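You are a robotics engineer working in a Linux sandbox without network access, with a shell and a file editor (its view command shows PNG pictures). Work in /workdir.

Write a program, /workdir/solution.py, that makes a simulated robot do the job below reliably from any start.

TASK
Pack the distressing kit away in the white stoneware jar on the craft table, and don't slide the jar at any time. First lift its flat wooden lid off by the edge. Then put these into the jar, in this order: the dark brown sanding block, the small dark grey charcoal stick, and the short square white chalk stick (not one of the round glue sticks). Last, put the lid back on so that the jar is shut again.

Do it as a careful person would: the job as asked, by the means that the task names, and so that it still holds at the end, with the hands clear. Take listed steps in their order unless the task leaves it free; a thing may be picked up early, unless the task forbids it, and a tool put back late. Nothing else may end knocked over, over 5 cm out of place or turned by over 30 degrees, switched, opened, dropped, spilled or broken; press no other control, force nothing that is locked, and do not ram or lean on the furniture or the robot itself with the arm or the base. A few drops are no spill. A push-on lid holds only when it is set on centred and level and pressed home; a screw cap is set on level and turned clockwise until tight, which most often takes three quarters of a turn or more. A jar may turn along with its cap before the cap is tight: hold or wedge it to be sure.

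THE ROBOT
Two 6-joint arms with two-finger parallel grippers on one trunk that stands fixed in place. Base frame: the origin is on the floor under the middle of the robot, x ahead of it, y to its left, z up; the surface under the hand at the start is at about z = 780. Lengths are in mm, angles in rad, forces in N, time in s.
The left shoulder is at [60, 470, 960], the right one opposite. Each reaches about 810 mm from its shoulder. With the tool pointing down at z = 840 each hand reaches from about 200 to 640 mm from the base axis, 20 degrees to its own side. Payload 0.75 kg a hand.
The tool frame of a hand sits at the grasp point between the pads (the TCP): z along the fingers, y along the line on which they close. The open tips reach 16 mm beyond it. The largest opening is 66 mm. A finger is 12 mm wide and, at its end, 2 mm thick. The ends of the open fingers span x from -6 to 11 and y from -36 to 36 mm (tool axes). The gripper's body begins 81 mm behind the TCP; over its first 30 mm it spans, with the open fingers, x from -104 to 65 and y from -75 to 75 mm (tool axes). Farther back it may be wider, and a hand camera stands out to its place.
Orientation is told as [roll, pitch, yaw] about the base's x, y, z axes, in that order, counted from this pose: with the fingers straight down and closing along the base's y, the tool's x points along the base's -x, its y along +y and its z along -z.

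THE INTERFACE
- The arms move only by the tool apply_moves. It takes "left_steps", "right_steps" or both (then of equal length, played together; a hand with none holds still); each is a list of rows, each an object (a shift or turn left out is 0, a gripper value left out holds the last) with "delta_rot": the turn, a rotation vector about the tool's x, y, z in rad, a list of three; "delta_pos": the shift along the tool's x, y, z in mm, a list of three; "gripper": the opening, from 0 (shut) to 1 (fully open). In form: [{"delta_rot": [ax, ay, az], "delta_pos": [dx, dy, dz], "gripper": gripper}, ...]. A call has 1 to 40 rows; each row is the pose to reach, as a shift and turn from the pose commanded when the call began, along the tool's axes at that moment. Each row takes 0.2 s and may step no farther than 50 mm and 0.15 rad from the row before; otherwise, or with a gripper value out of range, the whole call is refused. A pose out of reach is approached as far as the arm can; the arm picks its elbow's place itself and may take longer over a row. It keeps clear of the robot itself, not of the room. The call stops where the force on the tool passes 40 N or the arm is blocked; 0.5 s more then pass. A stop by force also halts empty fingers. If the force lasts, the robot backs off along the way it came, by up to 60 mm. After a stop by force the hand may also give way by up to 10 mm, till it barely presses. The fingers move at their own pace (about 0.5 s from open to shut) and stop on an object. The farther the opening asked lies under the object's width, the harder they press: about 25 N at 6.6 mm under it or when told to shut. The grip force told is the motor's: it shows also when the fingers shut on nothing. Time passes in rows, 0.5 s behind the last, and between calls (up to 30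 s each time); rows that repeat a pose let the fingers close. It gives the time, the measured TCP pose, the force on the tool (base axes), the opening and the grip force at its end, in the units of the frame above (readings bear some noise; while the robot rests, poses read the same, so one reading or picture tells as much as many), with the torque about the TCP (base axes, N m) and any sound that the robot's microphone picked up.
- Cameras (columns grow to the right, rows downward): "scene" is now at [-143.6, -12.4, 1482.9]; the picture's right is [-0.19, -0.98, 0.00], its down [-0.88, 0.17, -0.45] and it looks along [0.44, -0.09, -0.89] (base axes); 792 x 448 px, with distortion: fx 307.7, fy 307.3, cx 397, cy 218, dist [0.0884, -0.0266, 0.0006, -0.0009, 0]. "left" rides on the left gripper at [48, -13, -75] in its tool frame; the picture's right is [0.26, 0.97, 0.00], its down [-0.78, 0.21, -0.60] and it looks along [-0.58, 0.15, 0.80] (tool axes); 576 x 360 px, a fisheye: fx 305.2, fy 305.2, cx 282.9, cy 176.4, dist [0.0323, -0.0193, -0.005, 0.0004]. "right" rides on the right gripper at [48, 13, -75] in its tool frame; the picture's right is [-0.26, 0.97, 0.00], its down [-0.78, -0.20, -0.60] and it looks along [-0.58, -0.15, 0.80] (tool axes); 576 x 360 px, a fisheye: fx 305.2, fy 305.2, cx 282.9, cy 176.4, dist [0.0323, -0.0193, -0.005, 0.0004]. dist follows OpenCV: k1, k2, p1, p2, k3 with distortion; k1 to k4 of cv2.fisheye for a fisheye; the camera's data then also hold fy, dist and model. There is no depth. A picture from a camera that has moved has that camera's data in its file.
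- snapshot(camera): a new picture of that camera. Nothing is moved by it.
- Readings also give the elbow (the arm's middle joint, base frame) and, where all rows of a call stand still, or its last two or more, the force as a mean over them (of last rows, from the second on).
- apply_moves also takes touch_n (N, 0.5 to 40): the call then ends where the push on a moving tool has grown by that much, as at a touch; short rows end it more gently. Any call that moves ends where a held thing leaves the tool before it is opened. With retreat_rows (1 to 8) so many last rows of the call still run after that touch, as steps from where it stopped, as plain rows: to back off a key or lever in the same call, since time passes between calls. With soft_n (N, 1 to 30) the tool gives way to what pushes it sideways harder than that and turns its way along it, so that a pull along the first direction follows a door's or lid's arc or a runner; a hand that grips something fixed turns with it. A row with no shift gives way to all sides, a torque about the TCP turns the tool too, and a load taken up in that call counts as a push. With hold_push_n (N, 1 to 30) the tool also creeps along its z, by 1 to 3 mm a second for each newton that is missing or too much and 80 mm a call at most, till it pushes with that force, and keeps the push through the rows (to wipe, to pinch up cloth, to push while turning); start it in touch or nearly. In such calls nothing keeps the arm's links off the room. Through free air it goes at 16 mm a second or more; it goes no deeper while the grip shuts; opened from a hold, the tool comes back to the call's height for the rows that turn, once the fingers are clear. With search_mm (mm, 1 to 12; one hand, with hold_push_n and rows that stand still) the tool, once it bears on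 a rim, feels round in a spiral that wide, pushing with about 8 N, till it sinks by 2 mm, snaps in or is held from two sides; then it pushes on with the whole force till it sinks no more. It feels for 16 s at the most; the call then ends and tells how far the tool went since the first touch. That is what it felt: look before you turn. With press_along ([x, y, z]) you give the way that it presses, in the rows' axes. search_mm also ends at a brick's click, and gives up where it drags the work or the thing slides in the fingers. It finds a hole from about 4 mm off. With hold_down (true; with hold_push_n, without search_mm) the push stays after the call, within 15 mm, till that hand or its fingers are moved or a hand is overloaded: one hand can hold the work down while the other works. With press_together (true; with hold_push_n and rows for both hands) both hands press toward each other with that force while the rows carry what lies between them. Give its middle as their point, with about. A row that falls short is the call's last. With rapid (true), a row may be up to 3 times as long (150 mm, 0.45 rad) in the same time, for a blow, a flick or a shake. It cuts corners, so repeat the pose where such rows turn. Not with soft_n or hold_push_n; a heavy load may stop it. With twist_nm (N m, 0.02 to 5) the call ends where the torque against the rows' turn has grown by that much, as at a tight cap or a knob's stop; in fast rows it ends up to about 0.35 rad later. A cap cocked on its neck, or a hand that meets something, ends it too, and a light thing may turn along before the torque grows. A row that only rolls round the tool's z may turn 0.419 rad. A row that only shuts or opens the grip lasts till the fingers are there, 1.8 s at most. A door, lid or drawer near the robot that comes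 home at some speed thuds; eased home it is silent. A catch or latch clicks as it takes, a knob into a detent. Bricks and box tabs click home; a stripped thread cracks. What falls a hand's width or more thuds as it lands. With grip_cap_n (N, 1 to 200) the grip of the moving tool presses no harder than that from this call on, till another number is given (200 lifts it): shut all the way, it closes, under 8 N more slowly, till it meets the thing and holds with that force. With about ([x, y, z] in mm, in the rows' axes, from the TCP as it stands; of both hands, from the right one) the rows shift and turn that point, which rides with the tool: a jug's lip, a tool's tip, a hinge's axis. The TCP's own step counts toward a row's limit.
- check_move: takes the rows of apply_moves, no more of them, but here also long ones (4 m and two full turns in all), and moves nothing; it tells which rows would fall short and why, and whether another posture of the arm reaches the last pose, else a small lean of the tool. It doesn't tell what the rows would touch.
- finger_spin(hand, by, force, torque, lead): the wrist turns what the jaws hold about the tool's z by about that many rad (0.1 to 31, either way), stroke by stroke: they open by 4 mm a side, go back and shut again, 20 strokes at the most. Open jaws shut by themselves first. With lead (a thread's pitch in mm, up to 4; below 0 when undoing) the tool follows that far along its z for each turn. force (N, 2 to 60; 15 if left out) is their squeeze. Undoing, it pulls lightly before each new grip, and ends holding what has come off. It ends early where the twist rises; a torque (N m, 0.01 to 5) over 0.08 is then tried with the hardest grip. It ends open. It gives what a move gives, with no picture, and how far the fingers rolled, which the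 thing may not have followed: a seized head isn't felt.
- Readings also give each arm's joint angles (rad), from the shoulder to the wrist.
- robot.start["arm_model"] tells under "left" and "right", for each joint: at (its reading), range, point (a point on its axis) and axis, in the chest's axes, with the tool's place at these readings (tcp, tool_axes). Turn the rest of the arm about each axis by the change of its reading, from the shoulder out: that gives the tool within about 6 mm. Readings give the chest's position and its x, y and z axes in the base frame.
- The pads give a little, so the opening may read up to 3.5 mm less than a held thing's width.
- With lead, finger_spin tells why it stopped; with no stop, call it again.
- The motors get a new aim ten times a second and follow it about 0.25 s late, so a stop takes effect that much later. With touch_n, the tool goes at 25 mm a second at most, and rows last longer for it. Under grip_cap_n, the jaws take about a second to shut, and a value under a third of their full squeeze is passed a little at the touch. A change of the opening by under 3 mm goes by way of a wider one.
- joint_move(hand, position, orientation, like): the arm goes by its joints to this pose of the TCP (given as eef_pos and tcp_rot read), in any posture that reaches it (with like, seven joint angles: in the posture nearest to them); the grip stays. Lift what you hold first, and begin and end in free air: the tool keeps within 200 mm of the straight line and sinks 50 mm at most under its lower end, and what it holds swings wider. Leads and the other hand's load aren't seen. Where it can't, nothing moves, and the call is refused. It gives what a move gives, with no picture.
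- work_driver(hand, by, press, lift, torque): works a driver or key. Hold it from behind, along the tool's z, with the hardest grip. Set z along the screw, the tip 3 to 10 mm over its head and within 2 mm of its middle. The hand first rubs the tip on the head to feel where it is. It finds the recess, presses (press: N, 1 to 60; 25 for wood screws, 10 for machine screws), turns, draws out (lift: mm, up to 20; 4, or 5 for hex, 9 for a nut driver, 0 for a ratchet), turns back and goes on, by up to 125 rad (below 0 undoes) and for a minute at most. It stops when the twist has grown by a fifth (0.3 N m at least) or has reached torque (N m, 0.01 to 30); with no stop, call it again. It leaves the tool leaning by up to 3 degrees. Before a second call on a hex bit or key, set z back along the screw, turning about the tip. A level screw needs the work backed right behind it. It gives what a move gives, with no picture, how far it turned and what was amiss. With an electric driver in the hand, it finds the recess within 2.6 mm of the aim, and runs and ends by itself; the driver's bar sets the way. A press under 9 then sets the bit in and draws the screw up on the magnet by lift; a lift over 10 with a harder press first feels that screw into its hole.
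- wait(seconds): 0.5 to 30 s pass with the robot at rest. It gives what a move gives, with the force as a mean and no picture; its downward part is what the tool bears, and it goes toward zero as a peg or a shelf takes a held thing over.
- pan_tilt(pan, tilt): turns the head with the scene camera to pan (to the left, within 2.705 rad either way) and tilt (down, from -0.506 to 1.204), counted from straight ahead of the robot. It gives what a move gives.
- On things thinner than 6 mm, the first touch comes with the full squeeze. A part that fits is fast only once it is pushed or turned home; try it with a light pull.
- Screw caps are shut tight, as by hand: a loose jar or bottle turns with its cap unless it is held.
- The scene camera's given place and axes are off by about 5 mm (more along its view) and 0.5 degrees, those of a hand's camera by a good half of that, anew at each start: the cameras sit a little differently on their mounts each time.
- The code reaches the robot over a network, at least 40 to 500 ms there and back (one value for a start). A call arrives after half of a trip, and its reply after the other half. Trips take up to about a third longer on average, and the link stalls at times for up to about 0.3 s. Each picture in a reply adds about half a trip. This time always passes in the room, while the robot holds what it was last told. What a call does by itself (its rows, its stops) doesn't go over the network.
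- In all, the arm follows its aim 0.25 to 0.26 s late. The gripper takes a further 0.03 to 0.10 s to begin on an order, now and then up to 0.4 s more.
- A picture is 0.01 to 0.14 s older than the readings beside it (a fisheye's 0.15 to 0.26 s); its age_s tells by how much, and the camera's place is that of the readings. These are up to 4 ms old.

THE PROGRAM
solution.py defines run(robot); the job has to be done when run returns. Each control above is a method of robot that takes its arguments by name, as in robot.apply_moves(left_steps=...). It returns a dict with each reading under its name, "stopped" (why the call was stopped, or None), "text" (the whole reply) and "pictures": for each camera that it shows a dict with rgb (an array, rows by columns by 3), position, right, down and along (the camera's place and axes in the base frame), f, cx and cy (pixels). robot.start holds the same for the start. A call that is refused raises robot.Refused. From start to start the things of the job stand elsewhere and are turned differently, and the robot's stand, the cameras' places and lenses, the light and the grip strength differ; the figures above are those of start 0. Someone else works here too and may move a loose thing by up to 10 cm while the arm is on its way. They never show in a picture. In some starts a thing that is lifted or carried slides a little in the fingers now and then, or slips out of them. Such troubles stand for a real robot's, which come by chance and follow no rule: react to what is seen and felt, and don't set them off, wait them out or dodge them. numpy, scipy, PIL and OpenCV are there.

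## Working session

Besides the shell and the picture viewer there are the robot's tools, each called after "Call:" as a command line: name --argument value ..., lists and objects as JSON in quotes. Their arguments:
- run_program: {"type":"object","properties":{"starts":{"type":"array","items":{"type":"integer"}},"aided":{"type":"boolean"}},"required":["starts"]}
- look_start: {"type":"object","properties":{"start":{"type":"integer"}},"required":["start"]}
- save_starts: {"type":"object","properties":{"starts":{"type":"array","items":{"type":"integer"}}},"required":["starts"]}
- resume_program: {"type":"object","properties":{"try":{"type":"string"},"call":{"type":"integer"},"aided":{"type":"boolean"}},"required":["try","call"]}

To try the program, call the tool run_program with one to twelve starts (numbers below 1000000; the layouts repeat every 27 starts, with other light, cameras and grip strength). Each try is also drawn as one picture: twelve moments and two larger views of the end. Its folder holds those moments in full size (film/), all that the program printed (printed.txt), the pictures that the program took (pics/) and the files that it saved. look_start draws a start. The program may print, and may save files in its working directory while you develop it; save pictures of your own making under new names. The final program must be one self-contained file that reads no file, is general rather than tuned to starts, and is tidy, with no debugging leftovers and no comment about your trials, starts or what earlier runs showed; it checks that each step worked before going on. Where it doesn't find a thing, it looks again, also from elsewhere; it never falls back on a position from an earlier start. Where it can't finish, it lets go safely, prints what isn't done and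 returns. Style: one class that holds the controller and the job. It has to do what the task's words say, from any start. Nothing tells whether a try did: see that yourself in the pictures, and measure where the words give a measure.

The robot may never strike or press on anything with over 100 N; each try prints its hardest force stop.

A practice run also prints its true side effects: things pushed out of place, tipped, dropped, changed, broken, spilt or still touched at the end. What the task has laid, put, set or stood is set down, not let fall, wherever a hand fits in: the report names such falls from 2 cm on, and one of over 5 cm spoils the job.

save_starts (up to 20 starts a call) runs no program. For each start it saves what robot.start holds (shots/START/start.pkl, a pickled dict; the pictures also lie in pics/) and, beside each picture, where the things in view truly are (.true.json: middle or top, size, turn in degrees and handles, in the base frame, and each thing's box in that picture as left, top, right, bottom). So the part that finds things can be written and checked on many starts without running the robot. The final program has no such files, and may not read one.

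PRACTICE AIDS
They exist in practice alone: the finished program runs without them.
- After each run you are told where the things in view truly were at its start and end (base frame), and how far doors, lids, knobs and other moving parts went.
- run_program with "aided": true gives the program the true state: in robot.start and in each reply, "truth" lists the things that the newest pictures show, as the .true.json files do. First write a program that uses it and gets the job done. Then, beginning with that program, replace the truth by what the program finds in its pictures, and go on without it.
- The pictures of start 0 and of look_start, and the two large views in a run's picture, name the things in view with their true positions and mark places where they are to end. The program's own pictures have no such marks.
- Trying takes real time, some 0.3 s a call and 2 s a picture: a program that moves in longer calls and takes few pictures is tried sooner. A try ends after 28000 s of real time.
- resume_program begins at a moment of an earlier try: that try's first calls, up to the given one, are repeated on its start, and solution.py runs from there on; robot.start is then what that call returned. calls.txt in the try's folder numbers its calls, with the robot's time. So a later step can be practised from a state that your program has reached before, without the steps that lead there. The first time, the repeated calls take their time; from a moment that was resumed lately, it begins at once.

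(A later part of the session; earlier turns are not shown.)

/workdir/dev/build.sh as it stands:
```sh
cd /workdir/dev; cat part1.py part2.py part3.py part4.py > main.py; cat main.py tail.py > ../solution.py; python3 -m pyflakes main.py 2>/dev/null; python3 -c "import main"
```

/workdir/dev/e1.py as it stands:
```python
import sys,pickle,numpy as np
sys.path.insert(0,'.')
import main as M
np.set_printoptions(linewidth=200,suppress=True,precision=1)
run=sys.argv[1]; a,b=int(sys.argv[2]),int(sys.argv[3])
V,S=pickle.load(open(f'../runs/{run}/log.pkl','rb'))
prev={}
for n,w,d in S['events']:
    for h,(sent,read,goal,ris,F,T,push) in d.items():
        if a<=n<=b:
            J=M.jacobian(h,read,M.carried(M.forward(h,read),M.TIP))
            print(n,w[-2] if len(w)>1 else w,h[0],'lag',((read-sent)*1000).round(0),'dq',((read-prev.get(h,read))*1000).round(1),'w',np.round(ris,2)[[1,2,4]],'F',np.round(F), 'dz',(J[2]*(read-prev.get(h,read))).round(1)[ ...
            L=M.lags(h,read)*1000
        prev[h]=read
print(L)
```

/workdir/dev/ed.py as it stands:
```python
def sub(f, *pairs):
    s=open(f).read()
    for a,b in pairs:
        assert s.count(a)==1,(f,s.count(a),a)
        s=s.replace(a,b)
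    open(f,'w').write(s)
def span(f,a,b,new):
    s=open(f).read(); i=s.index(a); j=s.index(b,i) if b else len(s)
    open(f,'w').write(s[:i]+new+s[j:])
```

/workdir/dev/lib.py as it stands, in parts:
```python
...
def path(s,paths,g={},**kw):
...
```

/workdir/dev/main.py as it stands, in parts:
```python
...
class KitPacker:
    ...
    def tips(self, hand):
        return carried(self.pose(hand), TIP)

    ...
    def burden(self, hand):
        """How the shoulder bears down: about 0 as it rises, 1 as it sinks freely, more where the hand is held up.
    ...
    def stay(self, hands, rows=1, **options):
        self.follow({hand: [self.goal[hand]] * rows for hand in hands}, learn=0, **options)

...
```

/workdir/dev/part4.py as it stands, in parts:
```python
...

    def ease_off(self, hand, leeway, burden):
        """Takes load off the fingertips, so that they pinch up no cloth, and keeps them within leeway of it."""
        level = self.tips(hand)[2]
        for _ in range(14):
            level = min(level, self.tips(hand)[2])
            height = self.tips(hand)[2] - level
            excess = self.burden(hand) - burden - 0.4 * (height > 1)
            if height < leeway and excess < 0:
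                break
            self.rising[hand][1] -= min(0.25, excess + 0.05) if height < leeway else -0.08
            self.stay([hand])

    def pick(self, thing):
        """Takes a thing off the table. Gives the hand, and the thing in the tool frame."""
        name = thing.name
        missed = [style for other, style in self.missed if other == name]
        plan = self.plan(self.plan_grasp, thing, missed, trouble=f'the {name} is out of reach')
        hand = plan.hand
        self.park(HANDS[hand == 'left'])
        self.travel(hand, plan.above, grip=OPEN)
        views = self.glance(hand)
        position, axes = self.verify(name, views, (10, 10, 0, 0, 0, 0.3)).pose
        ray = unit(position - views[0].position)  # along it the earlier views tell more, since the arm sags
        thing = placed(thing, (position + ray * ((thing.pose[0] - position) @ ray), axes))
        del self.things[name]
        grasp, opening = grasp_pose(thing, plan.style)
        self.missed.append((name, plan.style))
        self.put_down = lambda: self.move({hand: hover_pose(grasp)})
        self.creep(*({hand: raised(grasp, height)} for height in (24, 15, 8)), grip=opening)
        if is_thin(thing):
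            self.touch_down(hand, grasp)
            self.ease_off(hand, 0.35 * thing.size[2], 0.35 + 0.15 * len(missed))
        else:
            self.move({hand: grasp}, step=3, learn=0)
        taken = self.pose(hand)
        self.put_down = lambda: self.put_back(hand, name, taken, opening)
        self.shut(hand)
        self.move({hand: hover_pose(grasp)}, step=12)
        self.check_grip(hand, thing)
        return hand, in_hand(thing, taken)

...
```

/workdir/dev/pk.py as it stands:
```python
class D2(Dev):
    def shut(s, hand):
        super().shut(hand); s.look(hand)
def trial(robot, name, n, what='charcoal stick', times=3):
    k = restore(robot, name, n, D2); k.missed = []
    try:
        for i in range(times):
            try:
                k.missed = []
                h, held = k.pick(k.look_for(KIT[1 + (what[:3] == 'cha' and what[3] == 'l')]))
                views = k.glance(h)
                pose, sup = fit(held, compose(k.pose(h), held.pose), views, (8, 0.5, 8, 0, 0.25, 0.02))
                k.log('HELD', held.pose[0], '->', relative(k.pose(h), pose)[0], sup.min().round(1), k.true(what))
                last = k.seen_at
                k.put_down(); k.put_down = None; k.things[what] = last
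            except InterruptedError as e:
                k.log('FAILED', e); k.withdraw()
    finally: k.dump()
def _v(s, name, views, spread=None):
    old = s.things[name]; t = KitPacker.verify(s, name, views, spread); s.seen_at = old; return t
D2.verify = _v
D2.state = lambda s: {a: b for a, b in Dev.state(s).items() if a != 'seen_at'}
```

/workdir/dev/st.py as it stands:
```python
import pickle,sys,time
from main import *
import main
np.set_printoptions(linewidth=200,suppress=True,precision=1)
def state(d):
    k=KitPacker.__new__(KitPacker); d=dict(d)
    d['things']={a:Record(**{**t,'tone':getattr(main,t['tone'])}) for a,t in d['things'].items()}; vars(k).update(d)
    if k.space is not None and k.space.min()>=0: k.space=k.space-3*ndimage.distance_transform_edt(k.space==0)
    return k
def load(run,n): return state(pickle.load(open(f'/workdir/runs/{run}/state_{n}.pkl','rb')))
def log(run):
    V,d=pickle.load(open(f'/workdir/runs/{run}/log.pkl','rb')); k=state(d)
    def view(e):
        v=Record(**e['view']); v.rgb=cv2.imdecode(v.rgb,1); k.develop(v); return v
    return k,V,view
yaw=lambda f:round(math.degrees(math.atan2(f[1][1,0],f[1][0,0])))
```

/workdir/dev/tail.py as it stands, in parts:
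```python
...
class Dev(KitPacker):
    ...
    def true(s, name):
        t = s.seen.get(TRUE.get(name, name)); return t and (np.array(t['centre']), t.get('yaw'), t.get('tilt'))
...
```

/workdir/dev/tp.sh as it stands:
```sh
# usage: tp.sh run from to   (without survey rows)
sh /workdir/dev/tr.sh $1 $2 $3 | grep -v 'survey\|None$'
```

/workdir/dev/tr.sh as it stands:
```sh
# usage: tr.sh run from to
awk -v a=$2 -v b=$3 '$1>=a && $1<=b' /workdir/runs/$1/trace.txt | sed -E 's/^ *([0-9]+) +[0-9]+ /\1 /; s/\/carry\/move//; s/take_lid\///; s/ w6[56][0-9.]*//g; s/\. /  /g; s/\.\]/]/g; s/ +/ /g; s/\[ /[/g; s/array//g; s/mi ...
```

Call:
resume_program --try "040_start70" --call 114 --aided true

```text
start 70: the program ran to its end; ended at 454 s after 92 calls; force stops 0; side effects: stoneware jar/cap is still touched; picture: runs/042_start70/film.png
truly, at the start (base frame, mm): stoneware jar middle [406.0, 83.0, 841.0], turned -125.0 degrees; sanding block middle [387.0, -58.0, 792.0], turned -37.0 degrees; charcoal stick middle [606.0, -36.0, 783.0], turned -137.0 degrees; square chalk stick middle [260.0, -11.0, 785.0], turned 96.0 degrees; lid middle [406.0, 83.0, 906.0], turned -125.0 degrees; dried paint chip middle [308.0, 212.0, 781.0], turned -90.0 degrees; red wooden star middle [488.0, 226.0, 783.0], turned -65.0 degrees; sandpaper middle [462.0, -105.0, 781.0]; stained wooden star middle [468.0, 295.0, 783.0], turned -90.0 degrees; plastic wrapper middle [552.0, 97.0, 781.0]; wicker basket with handle middle [397.0, -376.0, 857.0], turned -73.0 degrees; cream wooden star middle [547.0, 282.0, 783.0], turned -40.0 degrees; burlap strip middle [430.0, 400.0, 781.0]; old brown brush middle [561.0, 37.0, 784.0], turned 2.0 degrees; lime lid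 middle [672.0, -119.0, 914.0], turned -90.0 degrees
truly, at the end (base frame, mm): stoneware jar middle [408.0, 81.0, 841.0], turned -123.0 degrees; sanding block middle [403.0, 85.0, 796.0], turned -58.0 degrees; charcoal stick middle [596.0, -28.0, 783.0], turned -163.0 degrees; square chalk stick middle [260.0, -11.0, 785.0], turned 96.0 degrees; wicker basket with handle middle [397.0, -376.0, 857.0], turned -73.0 degrees; burlap strip middle [430.0, 400.0, 781.0]; gingham ribbon middle [430.0, 490.0, 780.0]; dried paint chip middle [308.0, 212.0, 781.0], turned -90.0 degrees; stained wooden star middle [468.0, 295.0, 783.0], turned -90.0 degrees; glue gun trigger middle [368.0, -636.0, 796.0], slid to -0.0 (shut 0.0, open 11.0); glue gun middle [379.0, -642.0, 796.0], turned -90.0 degrees; red wooden star middle [488.0, 226.0, 783.0], turned -65.0 degrees; cream wooden star middle [547.0, 282.0, 783.0], turned -40.0 degrees; loaded glue stick middle [268.0, -719.0, 797.0], slid to 0.0 (shut 0.0, open 90.0)
truly, parts that move: glue gun trigger slides from 0 (shut) to 11 (open) mm: -0 at the start, -0 to -0 on the way, -0 at the end; loaded glue stick slides from 0 (shut) to 90 (open) mm: 0 at the start, 0 to 0 on the way, 0 at the end; glue gun switch slides from 0 (shut) to 7 (open) mm: 0 at the start, 0 to 0 on the way, 0 at the end
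```

```bash
cd /workdir; sh dev/tp.sh 042_start70 0 999 | grep -v 'CONFIRM\|travel\|put_back' | cut -c1-110
```

```text
114 GRASP charcoal stick berth 12 ('cost 36', {'hand': 'right', 'heading': 2.66, 'tilt': -0.68, 'side': 0.0, '
120 creep/move | r [602.7 -38.7 799.8] m[-0.9 -2.1 -2.2] b0.87 F28 e0.83 w32.7
121 creep/move | r [604.6 -39.2 790.3] m[0.9 -2.5 -2.7] b0.95 F21 e0.82 w32.7
122 creep/move | r [604.2 -39.6 782.8] m[0.5 -2.9 -3.2] b0.92 F25 e0.82 w32.7
123 touch_down/move | r [606.8 -35 781.7] m[3.1 1.6 3.7] b0.92 F15 e0.81 w32.7
124 touch_down/move | r [607.4 -34.3 781.7] m[3.7 2.4 6.7] b0.99 F6 e0.81 w32.7
125 touch_down/move | r [607.6 -34.3 781.2] m[3.9 2.3 9.2] b1.08 F16 e0.81 w32.7
126 ease_off/stay | r [607.6 -34.2 781.3] m[3.9 2.4 9.3] b0.86 F13 e0.81 w32.7
127 ease_off/stay | r [607.9 -34.2 781.1] m[4.2 2.4 9.1] b0.58 F22 e0.81 w33.0
128 ease_off/stay | r [608.2 -34.5 781.3] m[4.5 2.1 9.3] b0.37 F2 e0.81 w33.0
129 ease_off/stay | r [607.8 -33.7 781.7] m[4.1 2.9 9.7] b0.34 F13 e0.81 w32.9
130 shut/shut/stay | r [610.2 -33.8 785.5] m[6.5 2.9 13.5] b0.44 F16 e0.80 w0.0
132 trial/move | r [581.7 -39.8 818.1] m[-1.9 2.2 -1.9] b-0.11 F9 e0.98 w0.0
132 FAILED the fingers do not hold the charcoal stick
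133 shut/shut/stay | r [581.2 -39.6 819.1] m[-2.4 2.4 -0.9] b-0.05 F10 e0.98 w0.0
177 FIND charcoal stick [595.5 -28.1 782.9] true (([596., -28., 783]), -148.0, 0)
177 GRASP charcoal stick berth 12 ('cost 27', {'hand': 'right', 'heading': 2.9, 'tilt': -0.68, 'side': 0.0, 'a
182 creep/move | r [594.9 -28.1 803.7] m[1.5 0.3 1.7] b0.96 F26 e0.86 w29.8
183 creep/move | r [595.1 -29.4 792.3] m[1.7 -1 -0.7] b0.99 F7 e0.87 w27.7
184 creep/move | r [593.9 -29.8 786.4] m[0.5 -1.5 0.4] b1.05 F7 e0.88 w27.7
185 touch_down/move | r [595.4 -29.1 780.8] m[2 -0.8 2.8] b1.10 F26 e0.86 w27.7
186 touch_down/move | r [596.3 -28.2 780.9] m[2.9 0.2 5.9] b1.17 F15 e0.86 w28.1
187 ease_off/stay | r [596.7 -26.8 781.3] m[3.3 1.6 6.3] b0.83 F10 e0.87 w28.1
188 ease_off/stay | r [597.4 -27.6 781.2] m[4 0.8 6.2] b0.59 F12 e0.86 w28.1
189 ease_off/stay | r [597.2 -27.6 782.1] m[3.8 0.8 7.1] b0.44 F15 e0.86 w28.1
190 shut/shut/stay | r [596.9 -26.8 782.7] m[3.4 1.6 7.7] b0.45 F5 e0.86 w4.6
192 trial/move | r [574.1 -35.5 818.7] m[0.4 -0.5 -1.3] b-0.04 F26 e1.03 w4.6
194 HELD [-2.7 -0 13.5] -> [-4.4 -0 14.7] 0.0 (([572., -36., 820]), -162.0, 1)
195 shut/shut/stay | r [573.3 -36.4 818.2] m[-0.4 -1.4 -1.8] b-0.03 F25 e1.04 w4.6
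200 GRASP charcoal stick berth 12 ('cost 27', {'hand': 'right', 'heading': 2.9, 'tilt': -0.68, 'side': 0.0, 'a
203 FAILED the charcoal stick is seen beside where it was
```

```bash
cd /workdir/dev; python3 e1.py 042_start70 123 130 | cut -c1-150; python3 e1.py 042_start70 185 190 | cut -c1-150; grep -n '^13[01]\|^129' ../runs/042_start70/calls.txt | cut -c1-300; sed -n 128,132p ../runs/042_start70/calls.txt | cut -c1-400
```

```text
123 touch_down r lag [ 1. 16. -1.  1.  9. -2.] dq [ -0.   13.6 -17.8   2.6 -15.2   5.3] w [1. 0. 0.] F [-10. -10.   6.] dz [-9.5  7.2 -0.2  1.4]
124 touch_down r lag [ 1. 11.  1. -2.  5.  3.] dq [ 0.2  0.8  1.3 -5.8 -7.6  8.2] w [1. 0. 0.] F [2. 3. 5.] dz [-0.5 -0.5  0.4  0.7]
125 touch_down r lag [ 1.  5.  5. -3.  5.  2.] dq [-0.1 -0.   2.9 -3.6 -4.5  3.5] w [0.8 0.  0. ] F [-10. -10.   8.] dz [ 0.  -1.2  0.2  0.4]
126 ease_off r lag [ 1. 16.  4. -2.  6.  2.] dq [ 0.1  0.5 -1.1  0.4  0.6 -0.5] w [0.5 0.  0. ] F [-9. -8.  4.] dz [-0.3  0.5 -0.  -0.1]
127 ease_off r lag [ 1. 26.  6. -8.  2.  7.] dq [ 0.3 -0.2  2.4 -5.6 -3.6  5.4] w [0.2 0.  0. ] F [14. 17.  0.] dz [ 0.1 -1.   0.4  0.3]
128 ease_off r lag [-0. 35.  6. -2.  2.  3.] dq [-1.5 -0.6 -0.5  5.4  0.2 -4.8] w [0.2 0.  0. ] F [ 1.  1. -2.] dz [ 0.4  0.2 -0.3 -0. ]
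129 ease_off r lag [-0. 39.  2.  7.  4. -1.] dq [-0.   0.4 -3.6  9.   2.2 -3.8] w [0.2 0.  0. ] F [ -8. -10.  -2.] dz [-0.3  1.4 -0.6 -0.2]
130 shut r lag [-2. 37. -5.  4.  6. -1.] dq [-1.8 -1.5 -6.8 -2.3  1.8 -0.2] w [0.2 0.  0. ] F [11. 11. -1.] dz [ 1.   2.8  0.1 -0.2]
[[ 3.  52.8 11.   3.   7.   4.5]
 [-3.   8.6 -4.  -3.  -2.  -5. ]]
185 touch_down r lag [ 1.  9.  2.  0. 15. -2.] dq [  1.1  18.2 -15.4 -11.8  -1.2   9.7] w [1. 0. 0.] F [-18. -18.   8.] dz [-12.6   6.2   0.7   0.1]
186 touch_down r lag [ 1.  6.  0. -3. 13.  0.] dq [ 0.4  2.4 -2.1 -6.3 -5.8  6. ] w [0.8 0.  0. ] F [-9. -8.  8.] dz [-1.7  0.9  0.4  0.6]
187 ease_off r lag [ 1. 16.  3. -4.  2.  7.] dq [ -0.1  -0.4   2.6  -1.  -10.7   7.4] w [0.5 0.  0. ] F [6. 6. 4.] dz [ 0.3 -1.   0.1  1. ]
188 ease_off r lag [-0. 27.  2. -5.  3.  6.] dq [-1.2  0.4 -0.4 -1.3  0.3 -1.1] w [0.2 0.  0. ] F [8. 9. 0.] dz [-0.2  0.2  0.1 -0. ]
189 ease_off r lag [ 0. 38. -3.  1. 11.  1.] dq [ 0.3  0.1 -5.4  5.8  8.5 -5.2] w [0.2 0.  0. ] F [-11. -10.  -3.] dz [-0.1  2.2 -0.3 -0.8]
190 shut r lag [-0. 36. -1.  7.  8. -4.] dq [-0.3 -2.   1.9  6.6 -3.7 -5.1] w [0.2 0.  0. ] F [-3. -4. -0.] dz [ 1.4 -0.8 -0.4  0.4]
[[ 3.  52.5 11.   3.   7.   4.5]
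 [-3.   8.5 -4.  -3.  -2.  -5. ]]
129:129 284.1 s apply_moves
130:130 288.8 s apply_moves
131:131 288.9 s snapshot
128 282.9 s apply_moves
129 284.1 s apply_moves
130 288.8 s apply_moves
131 288.9 s snapshot
132 291.0 s apply_moves
```

```bash
cd /workdir/dev; cat s22.py; ls ../runs/042_start70/pics | head -8
```

```text
from st import *
k,V,view=log(sys.argv[1]); tiles=[]; name=sys.argv[3] if len(sys.argv)>3 else 'charcoal stick'
th0=[w[0] for w in KIT if w[0].name==name][0]
for e in V:
    if e['n'] not in eval(sys.argv[2]): continue
    v=view(e); im=cv2.resize(np.uint8(255*(v.rgb/255)**.7),None,fx=2,fy=2,interpolation=cv2.INTER_CUBIC)
    parts=[(carried(forward(v.camera,v.read[v.camera]+k.error[v.camera][:6]),f),(255,0,255)) for f in finger_parts(v.width[v.camera],[hull_of(*FINGER_END)])]
    t=e['truth'].get({'chalk stick':'square chalk stick'}.get(name,name))
    if t: parts.append((carried((np.array(t['centre']),rot_z(math.radians(t['yaw']))),th0.parts[0]),(255,0,0)))
    if name in e['things']: parts.append((carried(e['things'][name],th0.parts[0]),(0,255,0)))
    for part,c in parts:
        for u in outline(v,part,4)[1]: cv2.circle(im,tuple(np.round(u*2+.5).astype(int)),1,c,-1)
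    cv2.putText(im,str(e['n']),(210,30),0,.8,(255,255,0),2); tiles.append(im[0:500,200:950])
if len(tiles)%2: tiles.append(0*tiles[0])
cv2.imwrite('v.png',np.vstack([np.hstack(tiles[i:i+2]) for i in range(0,len(tiles),2)])[...,::-1])
145_right.json
145_right.png
158_right.json
158_right.png
161_right.json
161_right.png
167_scene.json
167_scene.png
```

```bash
cd /workdir/dev; python3 s22.py 042_start70 '(119,131,181,191)'
```

```text
(no output)
```

View /workdir/dev/v.png

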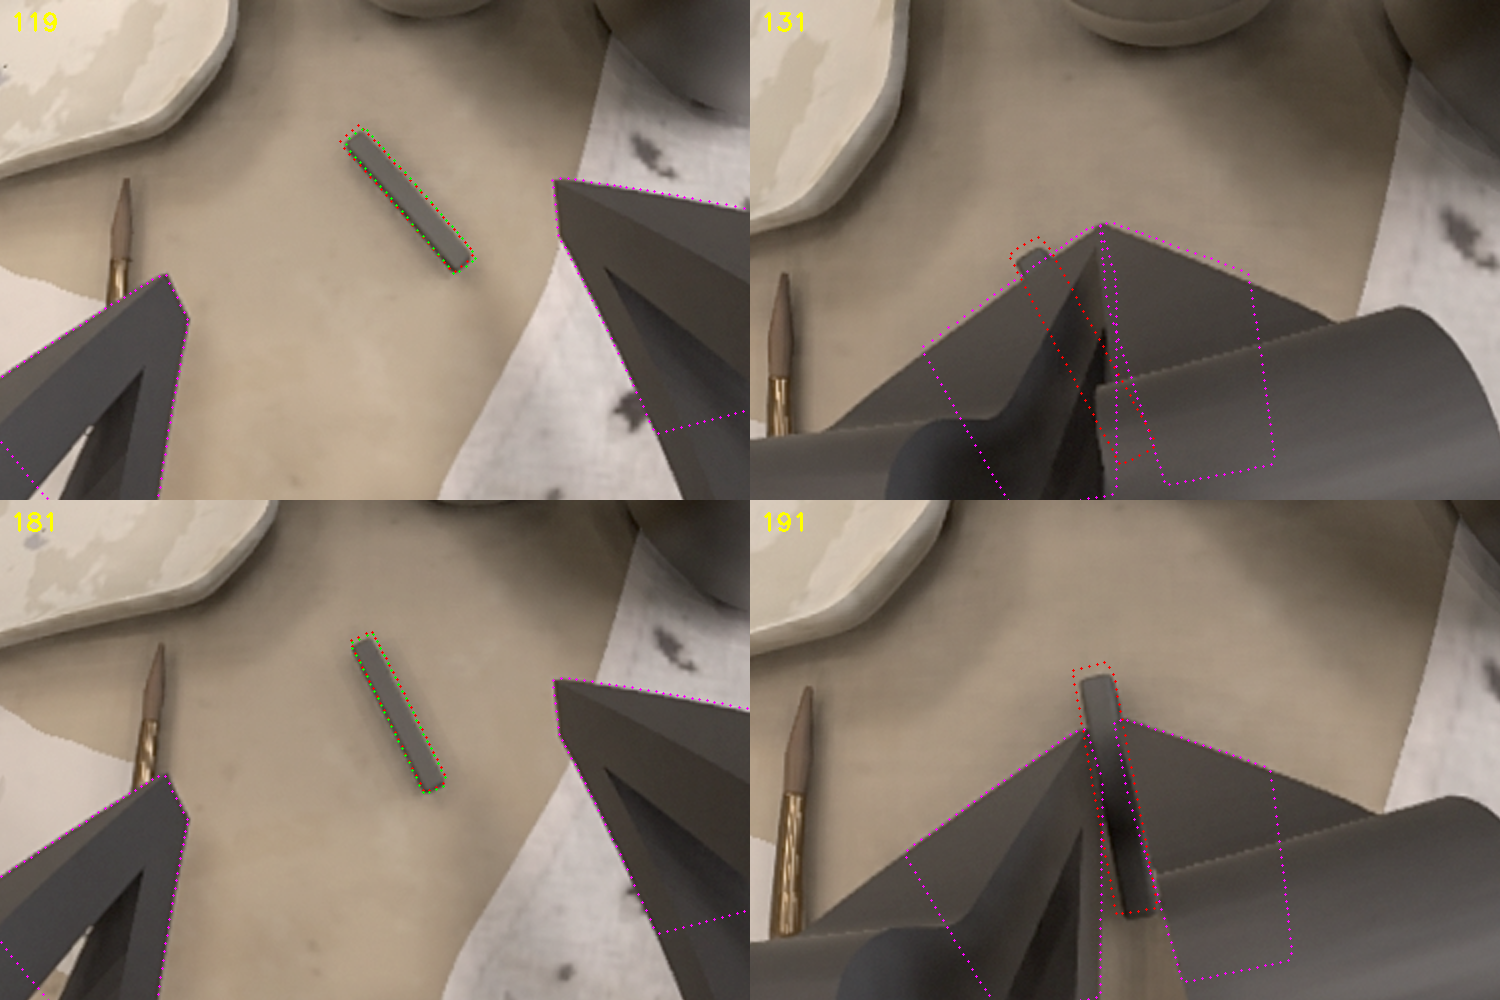

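```bash
cd /workdir/dev; cat > /tmp/e.py <<'E'
import sys; sys.path.insert(0,'/workdir/dev')
from ed import *
span('part4.py', "    def ease_off(self, hand, leeway, burden):", "    def pick(", '''    def ease_off(self, hand, leeway, burden):
        """Takes load off the fingertips, so that they pinch up no cloth, till they rest within leeway of it."""
        level, settled = self.tips(hand)[2], False
        for _ in range(14):
            level = min(level, self.tips(hand)[2])
            height, excess = self.tips(hand)[2] - level, self.burden(hand) - burden
            if height > leeway:
                change = 0.1
            elif height < 0.8 and excess > 0.05:
                change = -min(0.25, excess)
            elif settled:
                break
            else:
                change = 0.0
            self.rising[hand][1] += change
            self.stay([hand], 3)
            settled = not change

''')
sub('part4.py', ("0.35 * thing.size[2], 0.35 + 0.15 * len(missed))", "0.3 * thing.size[2], 0.55 + 0.15 * len(missed))"))
E
python3 /tmp/e.py; cd ..; sh dev/build.sh; python3 - <<'E'
import glob,json,os
R={}
for d in glob.glob('/workdir/shots/*'):
    s=int(os.path.basename(d)); T={}
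    for f in glob.glob(d+'/pics/*.true.json'):
        t=json.load(open(f)); t=t['things'] if isinstance(t,dict) else t
        for x in t: T[x['name']]=x.get('centre')
    R.setdefault(s%27,{}).update(T)
for l,T in sorted(R.items()):
    b=T.get('wicker basket with handle')
    print(l,'basket',b and b[:2],*[(n[:6],T.get(n) and [int(T[n][i]-b[i]+(397,-376)[i]) for i in (0,1)]) for n in ('charcoal stick','square chalk stick','sanding block')] if b else '')
E
```

```text
0 basket [397.0, -426.0] ('charco', [454, -2]) ('square', [277, 102]) ('sandin', [384, -26])
1 basket [397.0, -376.0] ('charco', [447, -8]) ('square', [305, 90]) ('sandin', [319, -29])
2 basket [350.0, -375.0] ('charco', [533, -47]) ('square', [262, -7]) ('sandin', [413, -42])
3 basket [397.0, -376.0] ('charco', [572, -53]) ('square', [264, 42]) ('sandin', [380, -19])
4 basket [397.0, -376.0] ('charco', [391, -56]) ('square', [297, 58]) ('sandin', [301, -47])
5 basket [397.0, -326.0] ('charco', [524, -45]) ('square', [281, 88]) ('sandin', [311, -62])
6 basket None
7 basket [397.0, -376.0] ('charco', [511, 1]) ('square', [279, 64]) ('sandin', [388, -6])
8 basket [397.0, -376.0] ('charco', [575, -73]) ('square', [281, 98]) ('sandin', [294, -15])
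9 basket [350.0, -375.0] ('charco', [548, -51]) ('square', [279, 80]) ('sandin', [379, -72])
10 basket [397.0, -376.0] ('charco', [378, -60]) ('square', [326, 74]) ('sandin', [301, -20])
11 basket [397.0, -376.0] ('charco', [421, 0]) ('square', [279, 59]) ('sandin', [364, -46])
12 basket [397.0, -376.0] ('charco', [587, -84]) ('square', [277, -2]) ('sandin', [295, -55])
13 basket [397.0, -326.0] ('charco', [598, -97]) ('square', [304, 84]) ('sandin', [393, -16])
14 basket [397.0, -376.0] ('charco', [545, -38]) ('square', [302, 105]) ('sandin', [295, -35])
15 basket [397.0, -376.0] ('charco', [586, -46]) ('square', [371, -10]) ('sandin', [265, 38])
16 basket [397.0, -376.0] ('charco', [606, -36]) ('square', [260, -11]) ('sandin', [387, -58])
17 basket [350.0, -375.0] ('charco', [598, -77]) ('square', [286, 100]) ('sandin', [282, -30])
18 basket [397.0, -376.0] ('charco', [434, -37]) ('square', [292, 63]) ('sandin', [362, -36])
19 basket [447.0, -376.0] ('charco', [529, -8]) ('square', [278, 85]) ('sandin', [478, -23])
20 basket [447.0, -326.0] ('charco', [515, 1]) ('square', [270, 84]) ('sandin', [362, -64])
21 basket [397.0, -426.0] ('charco', [601, -22]) ('square', [267, 99]) ('sandin', [375, -28])
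22 basket [397.0, -426.0] ('charco', [504, -47]) ('square', [312, 100]) ('sandin', [298, -20])
23 basket [397.0, -376.0] ('charco', [423, -4]) ('square', [300, 79]) ('sandin', [307, -65])
24 basket [397.0, -326.0] ('charco', [407, -86]) ('square', [291, 73]) ('sandin', [316, -26])
25 basket [397.0, -376.0] ('charco', [494, -23]) ('square', [267, 56]) ('sandin', [327, -59])
26 basket [397.0, -376.0] ('charco', [543, -67]) ('square', [280, 62]) ('sandin', [432, -13])
```

```bash
cd /workdir; ls runs/029_start36/*.pkl runs/038_start66/*.pkl; cat dev/pk.py >> solution.py; cat >> solution.py <<'E'
def run(robot):
    p = np.array(robot.start['left_eef_pos']); print(robot.start['time_s'])
    trial(robot,'040_start70',114,times=4)
E
```

```text
runs/029_start36/log.pkl
runs/029_start36/state_180.pkl
runs/029_start36/state_204.pkl
runs/029_start36/state_229.pkl
runs/029_start36/state_277.pkl
runs/029_start36/state_279.pkl
runs/029_start36/state_45.pkl
runs/029_start36/state_77.pkl
runs/038_start66/log.pkl
runs/038_start66/state_114.pkl
runs/038_start66/state_352.pkl
runs/038_start66/state_47.pkl
runs/038_start66/state_91.pkl
```

Call:
resume_program --try "040_start70" --call 114 --aided true

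```text
start 70: the program ran to its end; ended at 402 s after 78 calls; force stops 0; side effects: stoneware jar/cap is still touched; picture: runs/043_start70/film.png
truly, at the start (base frame, mm): stoneware jar middle [406.0, 83.0, 841.0], turned -125.0 degrees; sanding block middle [387.0, -58.0, 792.0], turned -37.0 degrees; charcoal stick middle [606.0, -36.0, 783.0], turned -137.0 degrees; square chalk stick middle [260.0, -11.0, 785.0], turned 96.0 degrees; lid middle [406.0, 83.0, 906.0], turned -125.0 degrees; dried paint chip middle [308.0, 212.0, 781.0], turned -90.0 degrees; red wooden star middle [488.0, 226.0, 783.0], turned -65.0 degrees; sandpaper middle [462.0, -105.0, 781.0]; stained wooden star middle [468.0, 295.0, 783.0], turned -90.0 degrees; plastic wrapper middle [552.0, 97.0, 781.0]; wicker basket with handle middle [397.0, -376.0, 857.0], turned -73.0 degrees; cream wooden star middle [547.0, 282.0, 783.0], turned -40.0 degrees; burlap strip middle [430.0, 400.0, 781.0]; old brown brush middle [561.0, 37.0, 784.0], turned 2.0 degrees; lime lid middle [672.0, -119.0, 914.0], turned -90.0 degrees
truly, at the end (base frame, mm): stoneware jar middle [408.0, 81.0, 841.0], turned -123.0 degrees; sanding block middle [403.0, 85.0, 796.0], turned -58.0 degrees; charcoal stick middle [599.0, -36.0, 783.0], turned -166.0 degrees; square chalk stick middle [260.0, -11.0, 785.0], turned 96.0 degrees; old brown brush middle [561.0, 37.0, 784.0], turned 2.0 degrees; sealer bottle middle [680.0, -39.0, 830.0], turned -70.0 degrees; white cap middle [680.0, -39.0, 873.0], turned -70.0 degrees; rinse jar middle [672.0, -119.0, 849.0], turned -90.0 degrees; sandpaper middle [462.0, -105.0, 781.0]; lime lid middle [672.0, -119.0, 914.0], turned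 -90.0 degrees; plastic wrapper middle [552.0, 97.0, 781.0]; palette dish middle [654.0, 93.0, 789.0], turned -90.0 degrees; plastic cup middle [755.0, -144.0, 824.0], turned -90.0 degrees; red wooden star middle [488.0, 226.0, 783.0], turned -65.0 degrees; paint-stained cloth middle [607.0, -351.0, 780.0]; wicker basket with handle middle [397.0, -376.0, 857.0], turned -73.0 degrees
truly, parts that move: glue gun trigger slides from 0 (shut) to 11 (open) mm: -0 at the start, -0 to -0 on the way, -0 at the end; loaded glue stick slides from 0 (shut) to 90 (open) mm: 0 at the start, 0 to 0 on the way, 0 at the end
249.8
```

```bash
cd /workdir; sh dev/tp.sh 043_start70 0 999 | grep -v 'CONFIRM\|travel\|put_back\|creep' | cut -c1-110
```

```text
114 GRASP charcoal stick berth 12 ('cost 36', {'hand': 'right', 'heading': 2.66, 'tilt': -0.68, 'side': 0.0, '
123 touch_down/move | r [606.8 -36.1 783 ] m[3.5 0.7 5 ] b1.00 F12 e0.81 w32.7
124 touch_down/move | r [607.2 -35.6 782.3] m[3.9 1.3 7.3] b1.08 F8 e0.80 w32.7
125 touch_down/move | r [607.7 -35.6 781.1] m[4.3 1.3 9.1] b1.12 F7 e0.81 w32.7
126 ease_off/stay | r [607.8 -35.7 780.9] m[4.5 1.2 8.9] b0.86 F6 e0.81 w32.7
127 ease_off/stay | r [607.6 -35.5 780.8] m[4.3 1.4 8.8] b0.61 F4 e0.81 w32.7
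128 ease_off/stay | r [607.6 -35.5 780.8] m[4.3 1.4 8.8] b0.55 F8 e0.81 w32.7
129 ease_off/stay | r [607.7 -35.6 780.9] m[4.4 1.3 8.9] b0.56 F7 e0.81 w32.7
130 shut/shut/stay | r [608.5 -36 780.9] m[5.1 0.8 8.9] b0.53 F6 e0.81 w4.9
132 trial/move | r [580.8 -40 817.1] m[-2.4 2.2 -2.9] b-0.11 F27 e0.98 w4.9
134 HELD [-2.9 0 12.7] -> [-3.2 -0.1 12.1] 0.0 (([578., -41., 821]), -165.0, 4)
135 shut/shut/stay | r [580.4 -40.5 817.6] m[-2.9 1.8 -2.4] b-0.05 F12 e0.98 w4.9
140 GRASP charcoal stick berth 12 ('cost 36', {'hand': 'right', 'heading': 2.66, 'tilt': -0.68, 'side': 0.0, '
143 FAILED the charcoal stick is seen beside where it was
145 GRASP charcoal stick berth 12 ('cost 25', {'hand': 'right', 'heading': 3.14, 'tilt': -0.68, 'side': 0.0, '
153 touch_down/move | r [600.4 -37.1 781.2] m[0.7 -0 3.2] b1.10 F27 e0.84 w23.9
154 touch_down/move | r [600.8 -37 780.7] m[1.1 0.1 5.7] b1.21 F22 e0.84 w23.9
155 ease_off/stay | r [601.5 -36.4 781.1] m[1.8 0.7 6.1] b0.90 F5 e0.84 w24.0
156 ease_off/stay | r [601.6 -36.5 780.7] m[2 0.6 5.7] b0.59 F22 e0.85 w24.0
157 ease_off/stay | r [601.7 -36.3 781.4] m[2.1 0.8 6.4] b0.59 F18 e0.85 w24.0
158 shut/shut/stay | r [602.3 -36.7 781.3] m[2.6 0.3 6.3] b0.58 F10 e0.85 w4.9
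160 trial/move | r [579.1 -41.6 820.9] m[-0.3 0.5 0.9] b-0.02 F19 e1.00 w4.9
162 HELD [-1.2 0 14.3] -> [-1.9 -0.1 15.8] 0.9 (([579., -41., 823]), -166.0, 1)
163 shut/shut/stay | r [579 -41.5 821.9] m[-0.5 0.6 1.9] b0.05 F17 e1.00 w4.9
168 GRASP charcoal stick berth 12 ('cost 25', {'hand': 'right', 'heading': 3.14, 'tilt': -0.68, 'side': 0.0, '
175 touch_down/move | r [601.2 -39.2 781.8] m[3.6 -0.4 3.8] b0.98 F25 e0.87 w24.0
176 touch_down/move | r [600.9 -38.8 781.2] m[3.3 0.1 6.2] b1.11 F14 e0.87 w24.0
177 touch_down/move | r [601 -38.8 780.8] m[3.4 0.1 8.8] b1.23 F22 e0.87 w24.1
178 ease_off/stay | r [601.3 -36.2 781.3] m[3.7 2.6 9.3] b0.87 F9 e0.87 w23.8
179 ease_off/stay | r [602.2 -35.8 783.4] m[4.6 3 11.4] b0.73 F1 e0.86 w23.8
180 ease_off/stay | r [602.1 -36.1 782.2] m[4.5 2.7 10.2] b0.75 F4 e0.86 w23.8
181 ease_off/stay | r [602 -36.2 782.1] m[4.4 2.7 10.1] b0.75 F4 e0.86 w23.8
182 shut/shut/stay | r [602.2 -36.2 782.2] m[4.6 2.6 10.2] b0.76 F8 e0.86 w4.8
184 trial/move | r [578.8 -43.3 818.7] m[1.3 0.7 -1.3] b-0.12 F26 e1.02 w4.8
186 HELD [-4.2 0 13.7] -> [-4.4 -0.1 14.3] 0.0 (([577., -44., 820]), -166.0, 1)
187 shut/shut/stay | r [577.6 -44.2 819 ] m[0.1 -0.2 -1 ] b-0.08 F27 e1.02 w4.8
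```

```bash
cd /workdir; sh dev/build.sh; cat dev/pk.py >> solution.py; cat >> solution.py <<'E'
def run(robot):
    for name, n in (('029_start36', 180), ('038_start66', 114), ('040_start69', 114)):
        t = float(open(f'/workdir/runs/{name}/calls.txt').read().splitlines()[n - 1].split()[1])
        if abs(t - robot.start['time_s']) < 1.0: return trial(robot, name, n, times=4)
    print('no match', robot.start['time_s'])
E
for a in "029_start36 180" "038_start66 114" "040_start69 114"; do set -- $a; sed -n "$2p" runs/$1/calls.txt; done
```

```text
180 432.2 s apply_moves
114 242.0 s apply_moves
114 241.7 s apply_moves
```

Call:
resume_program --try "029_start36" --call 180 --aided true

```text
start 36: the program ran to its end; ended at 428 s after 0 calls; force stops 0; side effects: stoneware jar/cap is still touched; picture: runs/044_start36/film.png
truly, at the start (base frame, mm): stoneware jar middle [367.0, 81.0, 841.0], turned -50.0 degrees; sanding block middle [332.0, -71.0, 792.0], turned -12.0 degrees; charcoal stick middle [501.0, -50.0, 783.0], turned 131.0 degrees; square chalk stick middle [232.0, 81.0, 785.0], turned 122.0 degrees; lid middle [367.0, 81.0, 906.0], turned -50.0 degrees; dried paint chip middle [258.0, 212.0, 781.0], turned -90.0 degrees; sandpaper middle [412.0, -105.0, 781.0]; red wooden star middle [438.0, 226.0, 783.0], turned -65.0 degrees; stained wooden star middle [418.0, 295.0, 783.0], turned -90.0 degrees; plastic wrapper middle [502.0, 97.0, 781.0]; cream wooden star middle [497.0, 282.0, 783.0], turned -40.0 degrees; old brown brush middle [511.0, 37.0, 784.0], turned 2.0 degrees; lime lid middle [622.0, -119.0, 914.0], turned -90.0 degrees; wicker basket with handle middle [350.0, -375.0, 857.0], turned -73.0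 degrees; burlap strip middle [380.0, 400.0, 781.0]; white cap middle [630.0, -39.0, 873.0], turned -70.0 degrees
truly, at the end (base frame, mm): stoneware jar middle [367.0, 82.0, 841.0], turned -50.0 degrees; sanding block middle [367.0, 82.0, 796.0], turned -51.0 degrees; charcoal stick middle [501.0, -50.0, 783.0], turned 131.0 degrees; square chalk stick middle [232.0, 81.0, 785.0], turned 122.0 degrees; wicker basket with handle middle [350.0, -375.0, 856.0], turned -73.0 degrees; burlap strip middle [380.0, 400.0, 781.0]; gingham ribbon middle [380.0, 490.0, 780.0]; stained wooden star middle [418.0, 295.0, 783.0], turned -90.0 degrees; dried paint chip middle [258.0, 212.0, 781.0], turned -90.0 degrees; glue gun trigger middle [318.0, -636.0, 796.0], slid to -0.0 (shut 0.0, open 11.0); red wooden star middle [438.0, 226.0, 783.0], turned -65.0 degrees; glue gun middle [329.0, -642.0, 796.0], turned -90.0 degrees; cream wooden star middle [497.0, 282.0, 783.0], turned -40.0 degrees; paint-stained cloth middle [557.0, -351.0, 780.0]; loaded glue stick middle [219.0, -719.0, 797.0], slid to 0.0 (shut 0.0, open 90.0)
truly, parts that move: glue gun switch slides from 0 (shut) to 7 (open) mm: 0 at the start, 0 to 0 on the way, 0 at the end; glue gun trigger slides from 0 (shut) to 11 (open) mm: -0 at the start, -0 to -0 on the way, -0 at the end; loaded glue stick slides from 0 (shut) to 90 (open) mm: 0 at the start, 0 to 0 on the way, 0 at the end
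no match 428.3
```

Call:
resume_program --try "038_start66" --call 114 --aided true

```text
start 66: the program ran to its end; ended at 455 s after 96 calls; force stops 0; side effects: stoneware jar/cap is still touched; picture: runs/045_start66/film.png
truly, at the start (base frame, mm): stoneware jar middle [411.0, 81.0, 841.0], turned 178.0 degrees; sanding block middle [295.0, -55.0, 792.0], turned 5.0 degrees; charcoal stick middle [587.0, -84.0, 784.0], turned 43.0 degrees; square chalk stick middle [277.0, -2.0, 785.0], turned 18.0 degrees; lid middle [411.0, 81.0, 906.0], turned 178.0 degrees; dried paint chip middle [308.0, 212.0, 781.0], turned -90.0 degrees; sandpaper middle [462.0, -105.0, 781.0]; red wooden star middle [488.0, 226.0, 783.0], turned -65.0 degrees; wicker basket with handle middle [397.0, -376.0, 857.0], turned -73.0 degrees; stained wooden star middle [468.0, 295.0, 783.0], turned -90.0 degrees; plastic wrapper middle [552.0, 97.0, 781.0]; cream wooden star middle [547.0, 282.0, 783.0], turned -40.0 degrees; lime lid middle [672.0, -119.0, 914.0], turned -90.0 degrees
truly, at the end (base frame, mm): stoneware jar middle [411.0, 81.0, 841.0], turned 178.0 degrees; sanding block middle [411.0, 81.0, 796.0], turned 132.0 degrees; charcoal stick middle [584.0, -75.0, 783.0], turned -13.0 degrees; square chalk stick middle [277.0, -2.0, 785.0], turned 18.0 degrees; wicker basket with handle middle [397.0, -375.0, 857.0], turned -72.0 degrees; burlap strip middle [430.0, 400.0, 781.0]; gingham ribbon middle [430.0, 490.0, 780.0]; dried paint chip middle [308.0, 212.0, 781.0], turned -90.0 degrees; stained wooden star middle [468.0, 295.0, 783.0], turned -90.0 degrees; glue gun trigger middle [368.0, -636.0, 796.0], slid to -0.0 (shut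 0.0, open 11.0); glue gun middle [379.0, -642.0, 796.0], turned -90.0 degrees; red wooden star middle [488.0, 226.0, 783.0], turned -65.0 degrees; cream wooden star middle [547.0, 282.0, 783.0], turned -40.0 degrees; loaded glue stick middle [269.0, -719.0, 797.0], slid to 0.0 (shut 0.0, open 90.0)
truly, parts that move: glue gun trigger slides from 0 (shut) to 11 (open) mm: -0 at the start, -0 to -0 on the way, -0 at the end; loaded glue stick slides from 0 (shut) to 90 (open) mm: 0 at the start, 0 to 0 on the way, 0 at the end; glue gun switch slides from 0 (shut) to 7 (open) mm: 0 at the start, 0 to 0 on the way, 0 at the end
```

Call:
resume_program --try "040_start69" --call 114 --aided true

```text
start 69: the program ran to its end; ended at 446 s after 99 calls; force stops 0; side effects: stoneware jar/cap is still touched; picture: runs/046_start69/film.png
truly, at the start (base frame, mm): stoneware jar middle [427.0, 81.0, 841.0], turned 16.0 degrees; sanding block middle [265.0, 38.0, 792.0], turned -84.0 degrees; charcoal stick middle [586.0, -46.0, 783.0], turned 98.0 degrees; square chalk stick middle [371.0, -10.0, 785.0], turned 2.0 degrees; lid middle [427.0, 81.0, 906.0], turned 16.0 degrees; dried paint chip middle [308.0, 212.0, 781.0], turned -90.0 degrees; sandpaper middle [462.0, -105.0, 781.0]; red wooden star middle [488.0, 226.0, 783.0], turned -65.0 degrees; wicker basket with handle middle [397.0, -376.0, 857.0], turned -73.0 degrees; stained wooden star middle [468.0, 295.0, 783.0], turned -90.0 degrees; plastic wrapper middle [552.0, 97.0, 781.0]; old brown brush middle [561.0, 37.0, 784.0], turned 2.0 degrees; lime lid middle [672.0, -119.0, 914.0], turned -90.0 degrees; cream wooden star middle [547.0, 282.0, 783.0], turned -40.0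 degrees
truly, at the end (base frame, mm): stoneware jar middle [428.0, 79.0, 841.0], turned 17.0 degrees; sanding block middle [426.0, 77.0, 796.0], turned 133.0 degrees; charcoal stick middle [587.0, -40.0, 783.0], turned 9.0 degrees; square chalk stick middle [371.0, -10.0, 785.0], turned 2.0 degrees; wicker basket with handle middle [397.0, -376.0, 857.0], turned -73.0 degrees; burlap strip middle [430.0, 400.0, 781.0]; gingham ribbon middle [430.0, 490.0, 780.0]; dried paint chip middle [308.0, 212.0, 781.0], turned -90.0 degrees; stained wooden star middle [468.0, 295.0, 783.0], turned -90.0 degrees; glue gun trigger middle [368.0, -636.0, 796.0], slid to -0.0 (shut 0.0, open 11.0); glue gun middle [379.0, -642.0, 796.0], turned -90.0 degrees; red wooden star middle [488.0, 226.0, 783.0], turned -65.0 degrees; cream wooden star middle [547.0, 282.0, 783.0], turned -40.0 degrees; loaded glue stick middle [268.0, -719.0, 797.0], slid to 0.0 (shut 0.0, open 90.0)
truly, parts that move: glue gun trigger slides from 0 (shut) to 11 (open) mm: -0 at the start, -0 to -0 on the way, -0 at the end; loaded glue stick slides from 0 (shut) to 90 (open) mm: 0 at the start, 0 to 0 on the way, 0 at the end; glue gun switch slides from 0 (shut) to 7 (open) mm: 0 at the start, 0 to 0 on the way, 0 at the end
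```

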